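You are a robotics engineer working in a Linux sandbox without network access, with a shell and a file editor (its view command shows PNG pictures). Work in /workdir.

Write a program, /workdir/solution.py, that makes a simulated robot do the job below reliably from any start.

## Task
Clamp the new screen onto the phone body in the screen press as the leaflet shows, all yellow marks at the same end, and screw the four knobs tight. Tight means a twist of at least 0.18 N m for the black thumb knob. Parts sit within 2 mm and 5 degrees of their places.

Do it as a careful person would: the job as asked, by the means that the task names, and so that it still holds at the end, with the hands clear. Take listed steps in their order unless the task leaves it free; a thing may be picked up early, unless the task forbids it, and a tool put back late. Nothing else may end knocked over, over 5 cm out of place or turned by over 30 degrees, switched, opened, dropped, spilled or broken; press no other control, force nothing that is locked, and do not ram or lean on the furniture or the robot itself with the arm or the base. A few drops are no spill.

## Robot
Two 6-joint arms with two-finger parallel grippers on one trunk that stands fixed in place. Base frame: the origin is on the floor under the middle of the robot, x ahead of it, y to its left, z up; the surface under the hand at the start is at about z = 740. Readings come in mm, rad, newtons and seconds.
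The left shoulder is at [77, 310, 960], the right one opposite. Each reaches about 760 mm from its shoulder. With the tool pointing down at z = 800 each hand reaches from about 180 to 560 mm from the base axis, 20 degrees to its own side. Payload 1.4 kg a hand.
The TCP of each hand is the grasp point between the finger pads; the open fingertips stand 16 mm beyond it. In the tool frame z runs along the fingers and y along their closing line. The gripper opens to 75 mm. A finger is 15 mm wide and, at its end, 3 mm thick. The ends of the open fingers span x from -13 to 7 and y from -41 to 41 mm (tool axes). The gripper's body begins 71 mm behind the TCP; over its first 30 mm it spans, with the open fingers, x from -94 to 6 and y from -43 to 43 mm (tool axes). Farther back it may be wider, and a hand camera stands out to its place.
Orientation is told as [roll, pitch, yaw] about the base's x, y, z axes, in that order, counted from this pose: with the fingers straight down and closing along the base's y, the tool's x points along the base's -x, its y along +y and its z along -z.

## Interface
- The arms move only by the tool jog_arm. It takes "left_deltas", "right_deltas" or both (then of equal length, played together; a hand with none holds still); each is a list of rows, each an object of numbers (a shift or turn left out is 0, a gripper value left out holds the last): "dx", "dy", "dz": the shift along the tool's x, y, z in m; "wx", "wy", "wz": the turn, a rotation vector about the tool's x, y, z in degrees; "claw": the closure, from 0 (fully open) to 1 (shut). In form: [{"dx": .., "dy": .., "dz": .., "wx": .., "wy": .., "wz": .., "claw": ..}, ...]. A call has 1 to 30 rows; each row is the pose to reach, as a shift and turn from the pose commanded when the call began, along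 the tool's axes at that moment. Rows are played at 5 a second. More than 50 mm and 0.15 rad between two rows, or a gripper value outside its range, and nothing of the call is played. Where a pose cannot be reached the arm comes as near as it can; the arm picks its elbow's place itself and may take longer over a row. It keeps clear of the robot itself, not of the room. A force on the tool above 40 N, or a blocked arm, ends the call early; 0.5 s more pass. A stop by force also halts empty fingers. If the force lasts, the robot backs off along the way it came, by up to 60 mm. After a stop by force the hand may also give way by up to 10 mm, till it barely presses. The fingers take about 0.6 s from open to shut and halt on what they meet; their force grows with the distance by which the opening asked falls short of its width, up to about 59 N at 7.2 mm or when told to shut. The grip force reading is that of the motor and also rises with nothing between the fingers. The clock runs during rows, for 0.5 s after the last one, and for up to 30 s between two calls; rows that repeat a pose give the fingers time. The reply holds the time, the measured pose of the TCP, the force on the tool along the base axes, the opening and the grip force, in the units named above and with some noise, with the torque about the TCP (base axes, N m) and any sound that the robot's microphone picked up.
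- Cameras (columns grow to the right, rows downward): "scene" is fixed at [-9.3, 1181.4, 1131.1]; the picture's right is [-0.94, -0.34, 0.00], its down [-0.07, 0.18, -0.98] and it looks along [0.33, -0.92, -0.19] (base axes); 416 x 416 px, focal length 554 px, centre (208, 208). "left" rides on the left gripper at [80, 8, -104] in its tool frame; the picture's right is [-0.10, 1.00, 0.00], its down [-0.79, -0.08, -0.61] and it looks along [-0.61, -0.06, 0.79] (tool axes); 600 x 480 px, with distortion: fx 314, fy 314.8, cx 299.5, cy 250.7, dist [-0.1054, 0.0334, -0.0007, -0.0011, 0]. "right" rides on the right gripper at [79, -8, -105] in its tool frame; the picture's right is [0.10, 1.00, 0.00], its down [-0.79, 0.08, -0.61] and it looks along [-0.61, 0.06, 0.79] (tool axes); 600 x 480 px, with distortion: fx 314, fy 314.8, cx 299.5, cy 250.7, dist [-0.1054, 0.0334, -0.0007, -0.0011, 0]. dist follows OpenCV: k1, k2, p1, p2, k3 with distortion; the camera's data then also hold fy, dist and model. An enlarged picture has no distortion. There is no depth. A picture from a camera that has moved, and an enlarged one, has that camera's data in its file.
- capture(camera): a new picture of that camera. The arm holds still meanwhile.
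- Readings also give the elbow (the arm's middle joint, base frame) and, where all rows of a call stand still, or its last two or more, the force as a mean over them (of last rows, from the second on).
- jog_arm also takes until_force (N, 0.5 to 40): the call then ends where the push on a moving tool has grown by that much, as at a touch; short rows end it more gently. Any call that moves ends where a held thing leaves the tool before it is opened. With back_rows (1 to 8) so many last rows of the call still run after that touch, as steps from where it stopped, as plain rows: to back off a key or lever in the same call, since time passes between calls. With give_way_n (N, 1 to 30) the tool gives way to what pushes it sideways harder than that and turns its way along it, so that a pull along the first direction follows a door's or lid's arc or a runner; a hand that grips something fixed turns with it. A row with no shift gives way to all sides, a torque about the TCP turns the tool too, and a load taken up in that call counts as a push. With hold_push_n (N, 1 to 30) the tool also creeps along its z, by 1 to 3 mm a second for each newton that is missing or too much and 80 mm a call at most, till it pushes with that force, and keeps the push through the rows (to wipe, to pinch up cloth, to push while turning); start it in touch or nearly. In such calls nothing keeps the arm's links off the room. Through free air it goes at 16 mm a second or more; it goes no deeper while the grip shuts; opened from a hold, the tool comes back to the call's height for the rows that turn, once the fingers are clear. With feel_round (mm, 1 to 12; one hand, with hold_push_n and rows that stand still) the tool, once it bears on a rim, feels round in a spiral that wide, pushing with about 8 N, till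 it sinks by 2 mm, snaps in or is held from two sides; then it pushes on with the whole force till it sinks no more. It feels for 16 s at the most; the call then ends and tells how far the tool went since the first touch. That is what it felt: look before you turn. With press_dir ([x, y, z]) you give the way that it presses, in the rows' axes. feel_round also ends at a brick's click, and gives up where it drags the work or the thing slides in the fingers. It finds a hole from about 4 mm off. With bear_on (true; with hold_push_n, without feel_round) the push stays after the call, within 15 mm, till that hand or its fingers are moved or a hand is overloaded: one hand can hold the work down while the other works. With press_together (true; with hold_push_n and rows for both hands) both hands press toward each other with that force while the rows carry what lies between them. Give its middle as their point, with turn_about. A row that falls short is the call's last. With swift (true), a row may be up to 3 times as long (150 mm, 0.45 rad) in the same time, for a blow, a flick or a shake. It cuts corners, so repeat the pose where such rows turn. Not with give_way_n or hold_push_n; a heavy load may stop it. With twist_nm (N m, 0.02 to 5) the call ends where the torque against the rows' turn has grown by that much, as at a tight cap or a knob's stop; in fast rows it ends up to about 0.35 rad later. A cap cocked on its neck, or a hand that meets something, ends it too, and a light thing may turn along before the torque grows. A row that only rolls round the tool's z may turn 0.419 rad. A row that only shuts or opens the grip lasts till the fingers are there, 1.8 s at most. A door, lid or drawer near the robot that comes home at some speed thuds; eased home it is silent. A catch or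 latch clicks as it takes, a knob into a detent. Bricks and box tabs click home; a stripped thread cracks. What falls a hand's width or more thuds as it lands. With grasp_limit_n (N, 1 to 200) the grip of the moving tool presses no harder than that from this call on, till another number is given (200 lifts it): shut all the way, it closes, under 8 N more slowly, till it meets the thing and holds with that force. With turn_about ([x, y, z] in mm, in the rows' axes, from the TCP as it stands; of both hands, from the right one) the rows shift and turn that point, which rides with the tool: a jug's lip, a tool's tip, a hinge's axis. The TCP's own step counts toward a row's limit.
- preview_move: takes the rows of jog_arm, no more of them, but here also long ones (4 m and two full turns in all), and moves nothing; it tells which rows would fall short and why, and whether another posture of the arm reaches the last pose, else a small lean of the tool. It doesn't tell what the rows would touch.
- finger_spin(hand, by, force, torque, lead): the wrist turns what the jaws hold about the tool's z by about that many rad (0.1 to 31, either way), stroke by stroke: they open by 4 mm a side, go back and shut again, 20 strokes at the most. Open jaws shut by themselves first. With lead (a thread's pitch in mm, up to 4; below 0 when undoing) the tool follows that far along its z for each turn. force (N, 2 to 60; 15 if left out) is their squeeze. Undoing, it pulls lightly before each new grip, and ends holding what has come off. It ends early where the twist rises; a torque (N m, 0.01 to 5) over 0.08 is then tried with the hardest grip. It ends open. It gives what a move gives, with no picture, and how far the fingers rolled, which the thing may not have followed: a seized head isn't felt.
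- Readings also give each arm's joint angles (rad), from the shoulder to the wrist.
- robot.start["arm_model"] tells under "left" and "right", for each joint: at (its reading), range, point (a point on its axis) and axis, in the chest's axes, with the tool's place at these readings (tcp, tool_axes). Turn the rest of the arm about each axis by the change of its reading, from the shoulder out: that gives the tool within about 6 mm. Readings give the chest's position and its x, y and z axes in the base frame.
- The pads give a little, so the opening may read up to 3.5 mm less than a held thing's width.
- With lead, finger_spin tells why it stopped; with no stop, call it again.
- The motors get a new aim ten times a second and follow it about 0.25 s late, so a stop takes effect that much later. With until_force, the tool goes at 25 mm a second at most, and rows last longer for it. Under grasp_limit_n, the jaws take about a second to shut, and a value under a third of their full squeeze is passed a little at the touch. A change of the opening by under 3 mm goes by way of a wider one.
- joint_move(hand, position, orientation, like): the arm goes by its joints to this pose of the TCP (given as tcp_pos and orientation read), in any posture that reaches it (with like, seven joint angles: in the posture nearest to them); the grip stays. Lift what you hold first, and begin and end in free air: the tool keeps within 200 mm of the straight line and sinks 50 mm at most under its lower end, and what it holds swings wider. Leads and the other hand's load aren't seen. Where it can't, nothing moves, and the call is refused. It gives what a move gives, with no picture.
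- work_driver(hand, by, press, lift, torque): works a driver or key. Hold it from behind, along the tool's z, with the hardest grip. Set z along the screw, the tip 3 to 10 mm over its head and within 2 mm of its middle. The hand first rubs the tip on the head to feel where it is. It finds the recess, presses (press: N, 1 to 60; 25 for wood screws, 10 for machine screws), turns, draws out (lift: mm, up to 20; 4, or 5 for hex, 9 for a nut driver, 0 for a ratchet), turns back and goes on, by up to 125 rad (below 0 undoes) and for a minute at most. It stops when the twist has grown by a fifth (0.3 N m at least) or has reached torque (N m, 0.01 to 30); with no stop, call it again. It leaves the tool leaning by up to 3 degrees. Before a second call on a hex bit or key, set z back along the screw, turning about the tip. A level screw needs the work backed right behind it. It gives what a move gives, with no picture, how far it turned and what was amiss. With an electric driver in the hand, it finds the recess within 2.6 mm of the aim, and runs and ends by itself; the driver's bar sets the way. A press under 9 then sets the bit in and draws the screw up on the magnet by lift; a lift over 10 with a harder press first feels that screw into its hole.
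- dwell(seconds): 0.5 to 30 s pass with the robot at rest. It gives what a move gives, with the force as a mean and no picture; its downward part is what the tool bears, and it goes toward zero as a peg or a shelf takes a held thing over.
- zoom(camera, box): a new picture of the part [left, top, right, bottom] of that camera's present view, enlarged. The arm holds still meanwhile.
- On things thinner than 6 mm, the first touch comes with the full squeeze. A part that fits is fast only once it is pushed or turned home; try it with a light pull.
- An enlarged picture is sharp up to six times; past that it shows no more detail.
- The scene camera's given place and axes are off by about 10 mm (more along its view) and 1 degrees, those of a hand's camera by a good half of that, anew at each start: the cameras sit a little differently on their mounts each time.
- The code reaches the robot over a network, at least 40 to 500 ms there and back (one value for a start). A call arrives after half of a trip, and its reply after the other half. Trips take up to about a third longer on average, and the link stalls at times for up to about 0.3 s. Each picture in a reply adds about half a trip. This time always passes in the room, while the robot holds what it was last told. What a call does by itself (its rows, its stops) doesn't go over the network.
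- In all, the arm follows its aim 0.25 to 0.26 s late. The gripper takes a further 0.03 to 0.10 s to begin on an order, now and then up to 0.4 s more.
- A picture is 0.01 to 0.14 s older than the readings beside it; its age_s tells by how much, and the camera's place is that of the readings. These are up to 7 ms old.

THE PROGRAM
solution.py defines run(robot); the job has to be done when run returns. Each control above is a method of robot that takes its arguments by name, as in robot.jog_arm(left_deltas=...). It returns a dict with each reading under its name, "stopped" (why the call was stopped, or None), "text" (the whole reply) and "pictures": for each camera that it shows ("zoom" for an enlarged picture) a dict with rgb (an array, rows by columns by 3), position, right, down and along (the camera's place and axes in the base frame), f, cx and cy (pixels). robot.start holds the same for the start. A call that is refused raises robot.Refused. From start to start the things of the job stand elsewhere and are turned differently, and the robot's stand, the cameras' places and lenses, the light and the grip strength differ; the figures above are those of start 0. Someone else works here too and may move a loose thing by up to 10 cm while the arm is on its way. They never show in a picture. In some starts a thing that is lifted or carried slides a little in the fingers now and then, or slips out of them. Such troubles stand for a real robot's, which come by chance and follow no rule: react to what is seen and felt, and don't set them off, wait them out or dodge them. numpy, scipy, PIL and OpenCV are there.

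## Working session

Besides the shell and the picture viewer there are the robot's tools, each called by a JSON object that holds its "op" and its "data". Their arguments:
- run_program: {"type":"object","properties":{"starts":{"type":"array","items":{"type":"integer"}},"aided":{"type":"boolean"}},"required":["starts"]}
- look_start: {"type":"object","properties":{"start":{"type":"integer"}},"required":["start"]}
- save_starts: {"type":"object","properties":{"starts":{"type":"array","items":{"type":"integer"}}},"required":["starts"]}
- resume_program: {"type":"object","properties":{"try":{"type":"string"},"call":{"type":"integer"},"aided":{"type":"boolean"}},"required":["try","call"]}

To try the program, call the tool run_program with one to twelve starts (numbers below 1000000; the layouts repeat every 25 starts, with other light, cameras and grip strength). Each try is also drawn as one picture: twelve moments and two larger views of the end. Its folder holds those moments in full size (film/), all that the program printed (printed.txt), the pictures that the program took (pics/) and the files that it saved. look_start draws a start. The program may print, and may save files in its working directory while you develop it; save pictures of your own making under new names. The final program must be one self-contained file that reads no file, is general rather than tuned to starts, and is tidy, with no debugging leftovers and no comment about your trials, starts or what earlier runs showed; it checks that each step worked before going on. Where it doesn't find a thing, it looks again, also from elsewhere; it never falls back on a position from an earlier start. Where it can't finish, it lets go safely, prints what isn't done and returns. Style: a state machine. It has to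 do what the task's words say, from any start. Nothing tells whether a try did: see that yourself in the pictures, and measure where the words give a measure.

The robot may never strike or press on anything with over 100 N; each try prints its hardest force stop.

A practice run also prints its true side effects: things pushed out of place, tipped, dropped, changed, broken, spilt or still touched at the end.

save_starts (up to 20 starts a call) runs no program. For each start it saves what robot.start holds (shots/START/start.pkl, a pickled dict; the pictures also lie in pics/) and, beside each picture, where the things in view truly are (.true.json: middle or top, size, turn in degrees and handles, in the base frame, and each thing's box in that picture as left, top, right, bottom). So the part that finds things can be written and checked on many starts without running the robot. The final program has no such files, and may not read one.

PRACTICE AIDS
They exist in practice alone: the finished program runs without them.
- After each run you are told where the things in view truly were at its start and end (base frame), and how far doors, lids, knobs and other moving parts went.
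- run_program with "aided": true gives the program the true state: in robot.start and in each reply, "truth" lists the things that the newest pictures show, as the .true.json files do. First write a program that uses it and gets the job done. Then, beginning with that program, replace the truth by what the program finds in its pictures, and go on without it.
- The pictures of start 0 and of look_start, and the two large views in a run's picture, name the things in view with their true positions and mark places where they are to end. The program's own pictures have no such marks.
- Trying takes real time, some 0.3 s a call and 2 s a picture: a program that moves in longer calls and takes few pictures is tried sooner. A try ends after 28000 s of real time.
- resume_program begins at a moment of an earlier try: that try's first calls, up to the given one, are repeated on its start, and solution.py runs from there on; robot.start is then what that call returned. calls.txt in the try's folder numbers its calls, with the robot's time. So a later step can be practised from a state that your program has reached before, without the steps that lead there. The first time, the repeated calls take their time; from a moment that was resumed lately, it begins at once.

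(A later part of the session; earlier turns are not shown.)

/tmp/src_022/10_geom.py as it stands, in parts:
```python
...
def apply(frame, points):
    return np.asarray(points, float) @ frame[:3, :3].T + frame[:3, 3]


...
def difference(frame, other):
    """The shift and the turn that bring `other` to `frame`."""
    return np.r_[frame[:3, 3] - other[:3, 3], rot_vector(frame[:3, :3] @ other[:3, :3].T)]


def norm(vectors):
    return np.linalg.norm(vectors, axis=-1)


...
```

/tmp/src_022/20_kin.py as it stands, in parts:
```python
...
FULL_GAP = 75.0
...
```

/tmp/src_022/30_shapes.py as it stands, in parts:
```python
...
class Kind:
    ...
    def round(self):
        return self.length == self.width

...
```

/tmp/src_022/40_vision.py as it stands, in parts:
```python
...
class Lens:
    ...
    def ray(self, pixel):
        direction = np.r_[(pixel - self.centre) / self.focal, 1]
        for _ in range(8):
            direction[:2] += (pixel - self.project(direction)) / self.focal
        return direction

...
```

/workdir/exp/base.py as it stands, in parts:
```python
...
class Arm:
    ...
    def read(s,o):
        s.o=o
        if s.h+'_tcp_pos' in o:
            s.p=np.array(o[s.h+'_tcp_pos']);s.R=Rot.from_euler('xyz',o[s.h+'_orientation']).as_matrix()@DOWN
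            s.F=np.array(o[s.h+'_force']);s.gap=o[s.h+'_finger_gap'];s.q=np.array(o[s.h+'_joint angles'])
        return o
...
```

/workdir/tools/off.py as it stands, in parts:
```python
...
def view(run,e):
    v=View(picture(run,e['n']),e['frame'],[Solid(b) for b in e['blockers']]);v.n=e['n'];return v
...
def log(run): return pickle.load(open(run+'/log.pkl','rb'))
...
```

View /tmp/m.png

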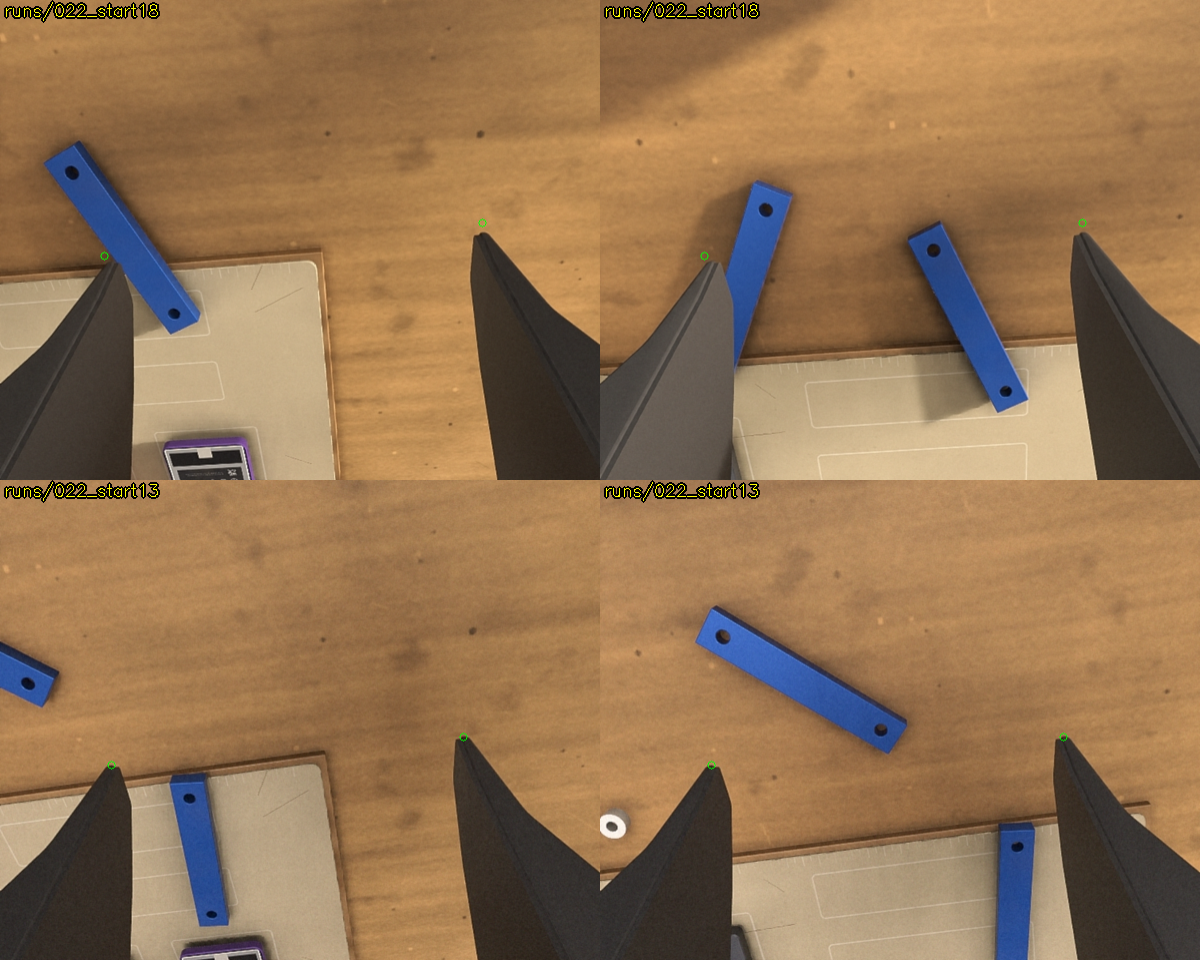

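```bash
cd /workdir && cat > /tmp/ft2.py <<'E'
exec(open('/workdir/tools/off.py').read())
def ft(views, mount, k, frac=0.5):
    lens = views[0].lens
    light = cv2.GaussianBlur(np.max([view.rgb.max(2)*k[0] + k[1]*np.ptp(view.rgb,axis=2) for view in views], 0), (0, 0), 0.8)
    hi,lo=np.median(light[:len(light) // 4]), np.percentile(light, 4)
    dark = light < lo+(hi-lo)*frac
    count, labels, stats, _ = cv2.connectedComponentsWithStats(dark.astype(np.uint8))
    if count < 3: return None
    rays = []
    for label in 1 + np.argsort(stats[1:, cv2.CC_STAT_AREA])[-2:]:
        rows, columns = np.nonzero(labels == label)
        rays.append(lens.ray(np.array([columns[rows < rows.min() + 6].mean(), rows.min() - 0.5])))
    first, second = sorted(rays, key=lambda ray: ray[0])
    depths, miss = np.linalg.lstsq(np.c_[-first, second], mount[1, :3] * (FULL_GAP + 3), rcond=None)[:2]
    middle = (first * depths[0] + second * depths[1]) / 2 + 1.5 * mount[2, :3]
    return np.r_[apply(mount,middle),np.sqrt(miss.sum())]
np.set_printoptions(precision=1)
for r in sorted(glob.glob('runs/01[89]_start*')+glob.glob('runs/02*_start*')):
    if not os.path.exists(r+'/log.pkl'): continue
    for side in ('left','right'):
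        L=[e for e in log(r) if e['kind']=='look' and e['tag']=='find_fingertips' and e['side']==side]
        if not L: continue
        try: vs=[view(r,e) for e in L][-2:]
        except Exception as e: continue
        a=ft(vs,L[0]['read_mount'],(1,0));b=ft(vs,L[0]['read_mount'],(1,2));c=ft(vs,L[0]['read_mount'],(0,1))
        print(r[5:],side[0],len(L),a,None if b is None else np.r_[b[:3]-a[:3],b[3]],None if c is None else np.r_[c[:3]-a[:3],c[3]])
E
python3 /tmp/ft2.py
```

```text
018_start0 l 2 [ 5.7 -0.3 10.6  1. ] [-0.  -0.  -0.2  0.8] [ 0.  -0.  -0.3  0.8]
018_start0 r 2 [-10.8   0.6   6.    0.2] [ 0.1 -0.  -0.1  0.2] [ 0.1 -0.  -0.3  0.5]
018_start1 l 2 [ 4.  -1.9 -6.   0.9] [ 0.  -0.  -0.1  0.9] [ 0.1  0.  -0.1  0.9]
018_start1 r 2 [-7.7 -2.1  4.3  0.1] [ 0.1 -0.  -0.1  0. ] [ 0.1  0.  -0.2  0. ]
018_start10 l 2 [-6.1 -3.  15.8  0.2] [-0.   0.   0.   0.2] [-0.1  0.  -0.1  0. ]
018_start10 r 2 [  8.5   0.  -11.2   0.7] [ 0.   0.  -0.1  0.7] [ 0.1 -0.  -0.1  0.7]
018_start11 l 2 [-1.2  0.5  8.6  0.1] [ 0.   0.  -0.1  0.1] [ 0.1  0.  -0.1  0.1]
018_start11 r 2 [ 1.  -6.3  5.4  0.3] [ 0.2 -0.  -0.3  0.3] [ 0.  -0.  -0.2  0.1]
018_start14 l 2 [11.1  2.3 -2.9  0.7] [-0.  -0.  -0.1  0.5] [-0.  -0.  -0.1  0.5]
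018_start14 r 2 [ 2.6 -6.   0.8  0.2] [ 0.1 -0.  -0.1  0.3] [ 0.1 -0.  -0.1  0.3]
018_start17 l 2 [ 1.9 -0.6 -9.2  1.1] [ 0.1 -0.  -0.   0.9] [ 5.  -1.  -3.   4.5]
018_start17 r 2 [-3.1  2.5  4.8  0.1] [ 0.1 -0.  -0.1  0.1] [ 0.  -0.  -0.2  0.2]
018_start2 l 2 [-7.4  3.9  7.4  0. ] [ 0.   0.  -0.1  0. ] [ 0.   0.1 -0.1  0. ]
018_start2 r 2 [10.3 -3.4 -9.5  0.1] [-0.1  0.  -0.1  0.3] [-0.1  0.  -0.   0.3]
018_start20 l 82 [ 3.6 -4.8  5.4  0.5] [ 0.   0.  -0.   0.5] [-0.1  0.  -0.1  0.3]
018_start20 r 82 [ 6.   1.8 -2.6  0.5] [ 0.1 -0.  -0.2  0.5] [ 0.1 -0.  -0.2  0.5]
018_start3 l 2 [-9.6 -3.1  4.7  0.7] [-0.   0.  -0.2  0.9] [ 0.   0.  -0.3  0.9]
018_start3 r 2 [-6.7 -0.1  2.3  0.2] [ 0.1 -0.  -0.1  0.2] [-0.1 -0.  -0.1  0.4]
018_start5 l 2 [1.8 3.5 8.4 0.5] [ 0.  -0.  -0.   0.5] [-0.1  0.  -0.1  0.2]
018_start5 r 2 [ 0.1 -1.8 -7.   0.1] [ 0.   0.  -0.   0.1] [-0.2  0.  -0.1  0.1]
018_start7 l 2 [ 7.2  0.5 -1.4  0.9] [ 0.   0.  -0.   0.9] [-6.   3.2 12.3  2.7]
018_start7 r 2 [-2.3  0.2  2.8  0.8] [ 0.   0.  -0.   0.8] [ 0.  -0.  -0.1  0.7]
018_start9 l 2 [2.9 2.8 2.2 0.2] [ 0.  -0.  -0.   0.2] [-0.   0.  -0.1  0.5]
018_start9 r 2 [ 8.  -5.  -2.4  0.3] [ 0.1  0.  -0.1  0.3] [ 0.1 -0.  -0.2  0.3]
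019_start0 l 2 [ 5.7 -0.3 10.6  1. ] [ 0.  -0.  -0.3  0.8] [ 0.  -0.  -0.3  0.8]
019_start0 r 2 [-10.8   0.6   6.1   0.2] [ 0.1 -0.  -0.1  0.2] [ 0.1 -0.  -0.3  0.5]
020_start1 l 2 [ 4.  -2.  -6.   0.9] [ 0.   0.  -0.1  0.9] [ 0.1  0.  -0.1  0.9]
020_start1 r 2 [-7.6 -2.2  4.2  0. ] [ 0. -0. -0.  0.] [ 0.1  0.  -0.1  0. ]
020_start11 l 2 [-1.2  0.5  8.6  0.1] [ 0.   0.  -0.1  0.1] [ 0.   0.  -0.1  0.1]
020_start11 r 2 [ 1.  -6.3  5.4  0.3] [ 0.1 -0.  -0.2  0.3] [-0.  -0.  -0.2  0.1]
020_start12 l 2 [2.1 6.8 4.4 0.4] [ 0.   0.  -0.1  0.4] [ 0.1  0.  -0.2  0.4]
020_start12 r 2 [-1.5  2.7  3.5  0.2] [-0.   0.1  0.1  0.2] [-0.1  0.1  0.   0. ]
020_start13 l 2 [-0.4 -3.  -3.4  0.2] [ 0.   0.  -0.1  0.2] [ 0.1  0.  -0.1  0.2]
020_start13 r 2 [-2.6  3.5  4.9  0.3] [ 0.  -0.  -0.   0.3] [-0.   0.  -0.1  0.1]
020_start17 l 2 [ 1.9 -0.6 -9.1  1.1] [ 0.2 -0.  -0.   0.9] [ 2.7 -0.8 -2.9  0.8]
020_start17 r 2 [-3.1  2.5  4.9  0.1] [ 0.1 -0.  -0.1  0.1] [ 0.  -0.  -0.3  0.2]
020_start18 l 80 [10.2  1.2 -6.4  5.6] [-1.5  0.4  1.3  4.3] [-3.3  0.5  1.1  1.1]
020_start2 l 2 [-7.4  3.9  7.4  0. ] [ 0.   0.  -0.1  0. ] [ 0.1  0.  -0.1  0. ]
020_start2 r 2 [10.3 -3.4 -9.5  0.1] [-0.1  0.  -0.1  0.3] [-0.1  0.  -0.   0.3]
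020_start20 l 4 [ 3.6 -4.8  5.4  0.5] [ 0.   0.  -0.1  0.5] [-0.   0.  -0.2  0.3]
020_start20 r 4 [ 6.   1.7 -2.6  0.5] [ 0.1 -0.  -0.2  0.5] [ 0.2 -0.  -0.3  0.4]
020_start21 l 2 [ 5.2 -2.2  0.4  0.2] [0.1 0.  0.1 0.4] [-1.3  1.7  7.7  5.7]
020_start21 r 2 [11.6 -1.  -5.5  0.5] [ 0.   0.  -0.1  0.4] [ 0.1  0.  -0.1  0.4]
020_start24 l 4 [ 4.3  1.9 -1.3  0.7] [-0.   0.  -0.2  0.4] [ 0.   0.  -0.2  0.4]
020_start24 r 2 [-1.1 -1.3 12.4  0.6] [ 0.1 -0.  -0.1  0.6] [-0.  -0.  -0.2  0.8]
020_start7 l 2 [ 7.2  0.5 -1.4  0.9] [ 0.   0.  -0.   0.9] [-5.7  3.  11.8  2.8]
020_start7 r 2 [-2.3  0.2  2.8  0.8] [ 0.   0.  -0.   0.8] [ 0.1 -0.  -0.1  0.7]
020_start9 l 2 [2.9 2.8 2.3 0.2] [ 0.  -0.  -0.1  0.2] [-0.  -0.  -0.2  0.5]
020_start9 r 2 [ 8.  -5.  -2.4  0.3] [ 0.1  0.  -0.1  0.3] [ 0.1 -0.  -0.2  0.3]
021_start11 l 2 [-1.2  0.5  8.6  0.1] [ 0.   0.  -0.1  0.1] [ 0.1  0.  -0.1  0.1]
021_start11 r 2 [ 1.  -6.3  5.4  0.3] [ 0.2 -0.  -0.3  0.3] [ 0.  -0.  -0.3  0.1]
021_start18 l 2 [ 9.9  0.8 -7.6  3.7] [-2.2  0.5  1.4  1.3] [-2.4  0.6  1.5  1.1]
021_start18 r 2 [5.  0.2 0.5 0.4] [-0.   0.   0.1  0.4] [-0.1  0.1  0.2  0.4]
021_start2 l 2 [-7.4  3.9  7.4  0. ] [ 0. -0. -0.  0.] [ 0.   0.1 -0.1  0. ]
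021_start2 r 2 [10.3 -3.4 -9.5  0.1] [-0.1  0.  -0.1  0.3] [-0.1  0.  -0.   0.3]
021_start20 l 2 [ 3.6 -4.7  5.4  0.5] [ 0.   0.  -0.1  0.5] [ 0.   0.  -0.1  0.5]
021_start20 r 2 [ 6.   1.8 -2.5  0.5] [ 0.1 -0.  -0.2  0.5] [ 0.1 -0.1 -0.3  0.5]
022_start1 l 2 [ 4.  -2.  -6.   0.9] [ 0.   0.  -0.1  0.9] [ 0.1  0.  -0.1  0.9]
022_start1 r 2 [-7.6 -2.2  4.3  0.1] [ 0.1 -0.  -0.1  0. ] [ 0.1  0.  -0.2  0. ]
022_start12 l 2 [2.1 6.8 4.4 0.4] [ 0.   0.  -0.1  0.4] [ 0.1  0.  -0.2  0.4]
022_start12 r 2 [-1.5  2.7  3.5  0.2] [-0.   0.1  0.   0.2] [-0.1  0.1  0.   0. ]
022_start13 l 2 [-0.4 -3.  -3.5  0.2] [ 0.   0.  -0.1  0.2] [ 0.1  0.  -0.1  0.2]
022_start13 r 2 [-2.6  3.5  4.9  0.3] [ 0.1 -0.  -0.1  0.3] [-0.  -0.  -0.1  0.1]
022_start15 l 2 [  5.5   2.8 -14.2   0.4] [ 0.2 -0.  -0.   0.2] [ 0.3 -0.  -0.2  0.2]
022_start15 r 2 [-0.1  0.1 10.9  0.6] [ 0.1 -0.  -0.1  0.6] [ 0.1 -0.1 -0.2  0.6]
022_start17 l 2 [ 1.9 -0.6 -9.2  1.1] [ 0.1 -0.  -0.   0.9] [ 5.  -1.  -3.   4.5]
022_start17 r 2 [-3.1  2.5  4.9  0.1] [ 0.1 -0.  -0.2  0.1] [ 0.  -0.  -0.3  0.2]
022_start18 l 2 [ 9.9  0.8 -7.7  3.7] [-2.2  0.5  1.4  1.3] [-2.5  0.6  1.6  1.1]
022_start18 r 2 [5.  0.2 0.5 0.4] [-0.   0.   0.1  0.4] [-0.1  0.   0.2  0.4]
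022_start20 l 2 [ 3.6 -4.8  5.5  0.5] [ 0.   0.  -0.1  0.5] [ 0.1  0.  -0.1  0.5]
022_start20 r 2 [ 6.   1.8 -2.5  0.5] [ 0.1 -0.  -0.2  0.5] [ 0.1 -0.  -0.2  0.5]
022_start21 l 2 [ 5.2 -2.1  0.4  0.2] [ 0.  -0.  -0.   0.2] [-3.1  2.3 10.4  5.2]
022_start21 r 2 [11.6 -1.  -5.6  0.4] [ 0.  -0.  -0.   0.4] [ 0.   0.  -0.1  0.4]
022_start22 l 2 [-3.2  1.1  0.6  0.6] [ 0.   0.  -0.   0.6] [ 0.2 -0.  -0.5  0.8]
022_start22 r 2 [ 9.7 -2.6  3.7  0.5] [ 0.   0.  -0.   0.5] [ 0.   0.  -0.1  0.5]
022_start24 l 2 [ 4.3  1.9 -1.3  0.7] [-0.   0.  -0.2  0.4] [ 0.   0.  -0.3  0.4]
022_start24 r 2 [-1.1 -1.3 12.4  0.6] [ 0.1 -0.  -0.1  0.6] [-0.  -0.   0.   0.6]
022_start7 l 2 [ 7.2  0.5 -1.4  0.9] [ 0.   0.  -0.   0.9] [-5.5  2.9 11.2  2.5]
022_start7 r 2 [-2.3  0.2  2.8  0.8] [ 0.   0.  -0.   0.8] [ 0.1 -0.  -0.2  0.7]
022_start9 l 2 [2.9 2.8 2.3 0.2] [ 0.  -0.  -0.   0.2] [-0.  -0.  -0.1  0.5]
022_start9 r 2 [ 8.  -5.  -2.4  0.3] [ 0.1 -0.  -0.2  0.3] [ 0.1 -0.  -0.2  0.3]
```

```bash
cd /workdir && cat > /tmp/tr.py <<'E'
exec(open('/workdir/tools/off.py').read())
from collections import defaultdict
D=defaultdict(list)
for r in sorted(glob.glob('runs/022_start*')+glob.glob('runs/021_start*')):
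    for e in log(r):
        if e['kind']=='fit' and e['tag']=='track_part':
            d=difference(e['frame'],e['guesses'][0])
            D[e['shape'],e['reach']].append((e['share'],norm(d[:3]),r[5:8]+'/'+r.split('start')[1],e['n']))
for k,v in sorted(D.items()):
    s=np.array([x[0] for x in v]);j=np.array([x[1] for x in v])
    print(k,len(v),'share',np.percentile(s,[5,25,50]),'jump',np.percentile(j,[50,90,97]), [(x[2],x[3],round(float(x[0]),2),round(float(x[1]))) for x in v if x[0]<.68 or x[1]>8][:9])
E
python3 /tmp/tr.py; cat tools/p1.py tools/ed.py
```

```text
('clamp bar', 6) 41 share [0.85 0.93 0.98] jump [1.42 3.46 5.12] [('021/20', 449, 0.52, 5), ('022/18', 241, 1.0, 9)]
('clamp bar', 14) 37 share [0.78 0.88 0.96] jump [2.25 4.53 7.07] [('021/20', 284, 0.65, 5), ('022/18', 238, 0.81, 10), ('022/20', 350, 0.67, 4)]
('collar', 6) 179 share [0.65 0.78 0.9 ] jump [ 6.42 21.93 44.79] [('021/18', 452, 0.8, 11), ('021/18', 457, 0.85, 17), ('021/18', 485, 0.75, 9), ('021/18', 491, 0.77, 27), ('021/18', 496, 0.88, 15), ('021/18', 514, 0.81, 15), ('021/18', 518, 0.84, 63), ('021/18', 524, 0.93, 13), ('021/18', 553, 0.92, 14)]
('collar', 14) 183 share [0.46 0.75 0.92] jump [ 3.75 15.56 19.96] [('021/11', 329, 1.0, 9), ('021/11', 418, 1.0, 9), ('021/18', 395, 0.96, 13), ('021/18', 671, 0.63, 11), ('021/18', 770, 0.68, 10), ('021/18', 839, 0.72, 15), ('021/18', 862, 0.8, 23), ('021/18', 1033, 0.71, 19), ('021/18', 1105, 0.67, 3)]
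('knob', 6) 73 share [0.72 0.86 0.91] jump [1.38 2.58 4.83] [('021/11', 755, 0.46, 3), ('022/22', 569, 0.95, 9), ('022/22', 630, 0.69, 9)]
('knob', 14) 68 share [0.59 0.79 0.86] jump [ 2.77  8.87 22.34] [('021/11', 767, 0.59, 2), ('021/2', 858, 0.61, 8), ('022/1', 530, 0.27, 25), ('022/17', 480, 0.99, 10), ('022/21', 856, 1.0, 8), ('022/22', 561, 0.65, 17), ('022/22', 589, 0.57, 22), ('022/22', 624, 0.66, 29), ('022/22', 663, 0.45, 16)]
('phone body', 6) 21 share [0.67 0.75 0.85] jump [1.23 2.73 9.41] [('021/11', 115, 0.66, 2), ('021/18', 112, 0.67, 3), ('021/20', 110, 0.67, 3), ('022/18', 110, 0.68, 3), ('022/7', 108, 0.75, 10), ('022/7', 116, 0.86, 9)]
('phone body', 14) 18 share [0.84 0.89 0.91] jump [1.44 2.04 2.53] []
('press plate', 6) 27 share [0.6  0.69 0.85] jump [1.57 3.77 7.93] [('021/18', 174, 0.65, 4), ('021/2', 169, 0.63, 7), ('021/2', 174, 0.61, 3), ('021/2', 178, 0.61, 2), ('021/20', 211, 0.56, 10), ('021/20', 216, 0.59, 3), ('022/13', 186, 0.64, 2)]
('press plate', 14) 34 share [0.66 0.81 0.84] jump [2.63 5.69 8.19] [('021/2', 166, 0.65, 4), ('021/20', 208, 0.68, 4), ('022/1', 162, 0.67, 4), ('022/18', 182, 0.86, 8), ('022/7', 239, 0.62, 10)]
('red pad', 6) 18 share [0.68 0.81 0.82] jump [0.94 2.69 3.53] [('021/20', 82, 0.67, 4)]
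('red pad', 14) 16 share [0.81 0.82 0.82] jump [1.21 2.11 2.82] []
('screen', 6) 27 share [0.73 0.82 0.85] jump [1.09 1.58 2.  ] []
('screen', 14) 26 share [0.61 0.86 0.9 ] jump [4.53 7.22 8.47] [('021/20', 163, 0.77, 9), ('022/20', 192, 0.62, 6), ('022/20', 214, 0.54, 5), ('022/7', 172, 0.61, 8)]
exec(open('/workdir/tools/off.py').read())
class A(Arm):
    def __init__(s,side): s.side=side;s.sign=1 if side=='left' else -1
Lf,Rt=A('left'),A('right')
def things(s):
    T={}
    for f in glob.glob(f'shots/{s}/pics/*.true.json'):
        d=json.load(open(f))
        for t in (d['things'] if isinstance(d,dict) else d): T[tuple(t['centre'])]=t
    return list(T.values())
for s in map(int,sys.argv[1:]):
    b=Bench();T=things(s)
    c={17:(538,50),20:(588,150)}.get(s,(538,150) if s in(5,8,11,14,22) else (538,100));b.press=b.board=pose((c[0],c[1],760))
    for t in T:
        k=kind_of(t['name'])
        if k: b.loose.append(Part(k,level((*t['centre'][:2],t['foot_top_z'][0]),(t['yaw']+(90 if k.flat else 0))*DEG)))
    out=[];t0=time.time()
    for k in LEAFLET:
        for p in [p for p in b.loose if p.kind is k]:
            o=k.name[:3]
            for it in range(3):
                g=b.plan(Lf,Rt,p)
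                if g is None: o+=' NONE'+str(p.middle)+str(heading(p.frame[:3,0])/DEG);break
                o+=' %s(y%d l%d c%.1f)'%(g.arm.side[0],yaw_of(g.tip)/DEG,round(np.arcsin(-g.tip[2,0])/DEG),g.cost)
                if g.seat is not None:
                    b.loose.remove(p);b.shape.seated.append(Part(k,moved(g.seat,EZ*k.seat_z)))
                    if k is KNOB: st=b.stroke(Lf,b.shape.seated[-1]);o+=' s%d/l%d/j%.2f/%.2f'%(8*len(st)-8,round(np.arcsin(-forward(1,st[0])[2,0])/DEG),min(j[2] for j in st),g.goal[2])
                    break
                j=b.to_ground(g.arm,p,g.grip,Lf)
                if j is None: o+=' NOSPOT';break
                p.frame=forward(g.arm.sign,j)@g.grip;o+='>%d,%d'%tuple(p.frame[:2,3])
            out.append(o)
    print(s,'%.0fs'%(time.time()-t0),' | '.join(out))
def sub(f,a,b,c=1):
    s=open(f).read(); assert a in s,(f,a); open(f,'w').write(s.replace(a,b,c))
def between(f,a,b,new):
    s=open(f).read(); i=s.index(a); j=s.index(b,i) if b else len(s); open(f,'w').write(s[:i]+new+s[j:])
H,G,K,S,V,A,P,J=('/workdir/src/%s.py'%n for n in '00_head 10_geom 20_kin 30_shapes 40_vision 50_arm 60_plan 70_job'.split())
```

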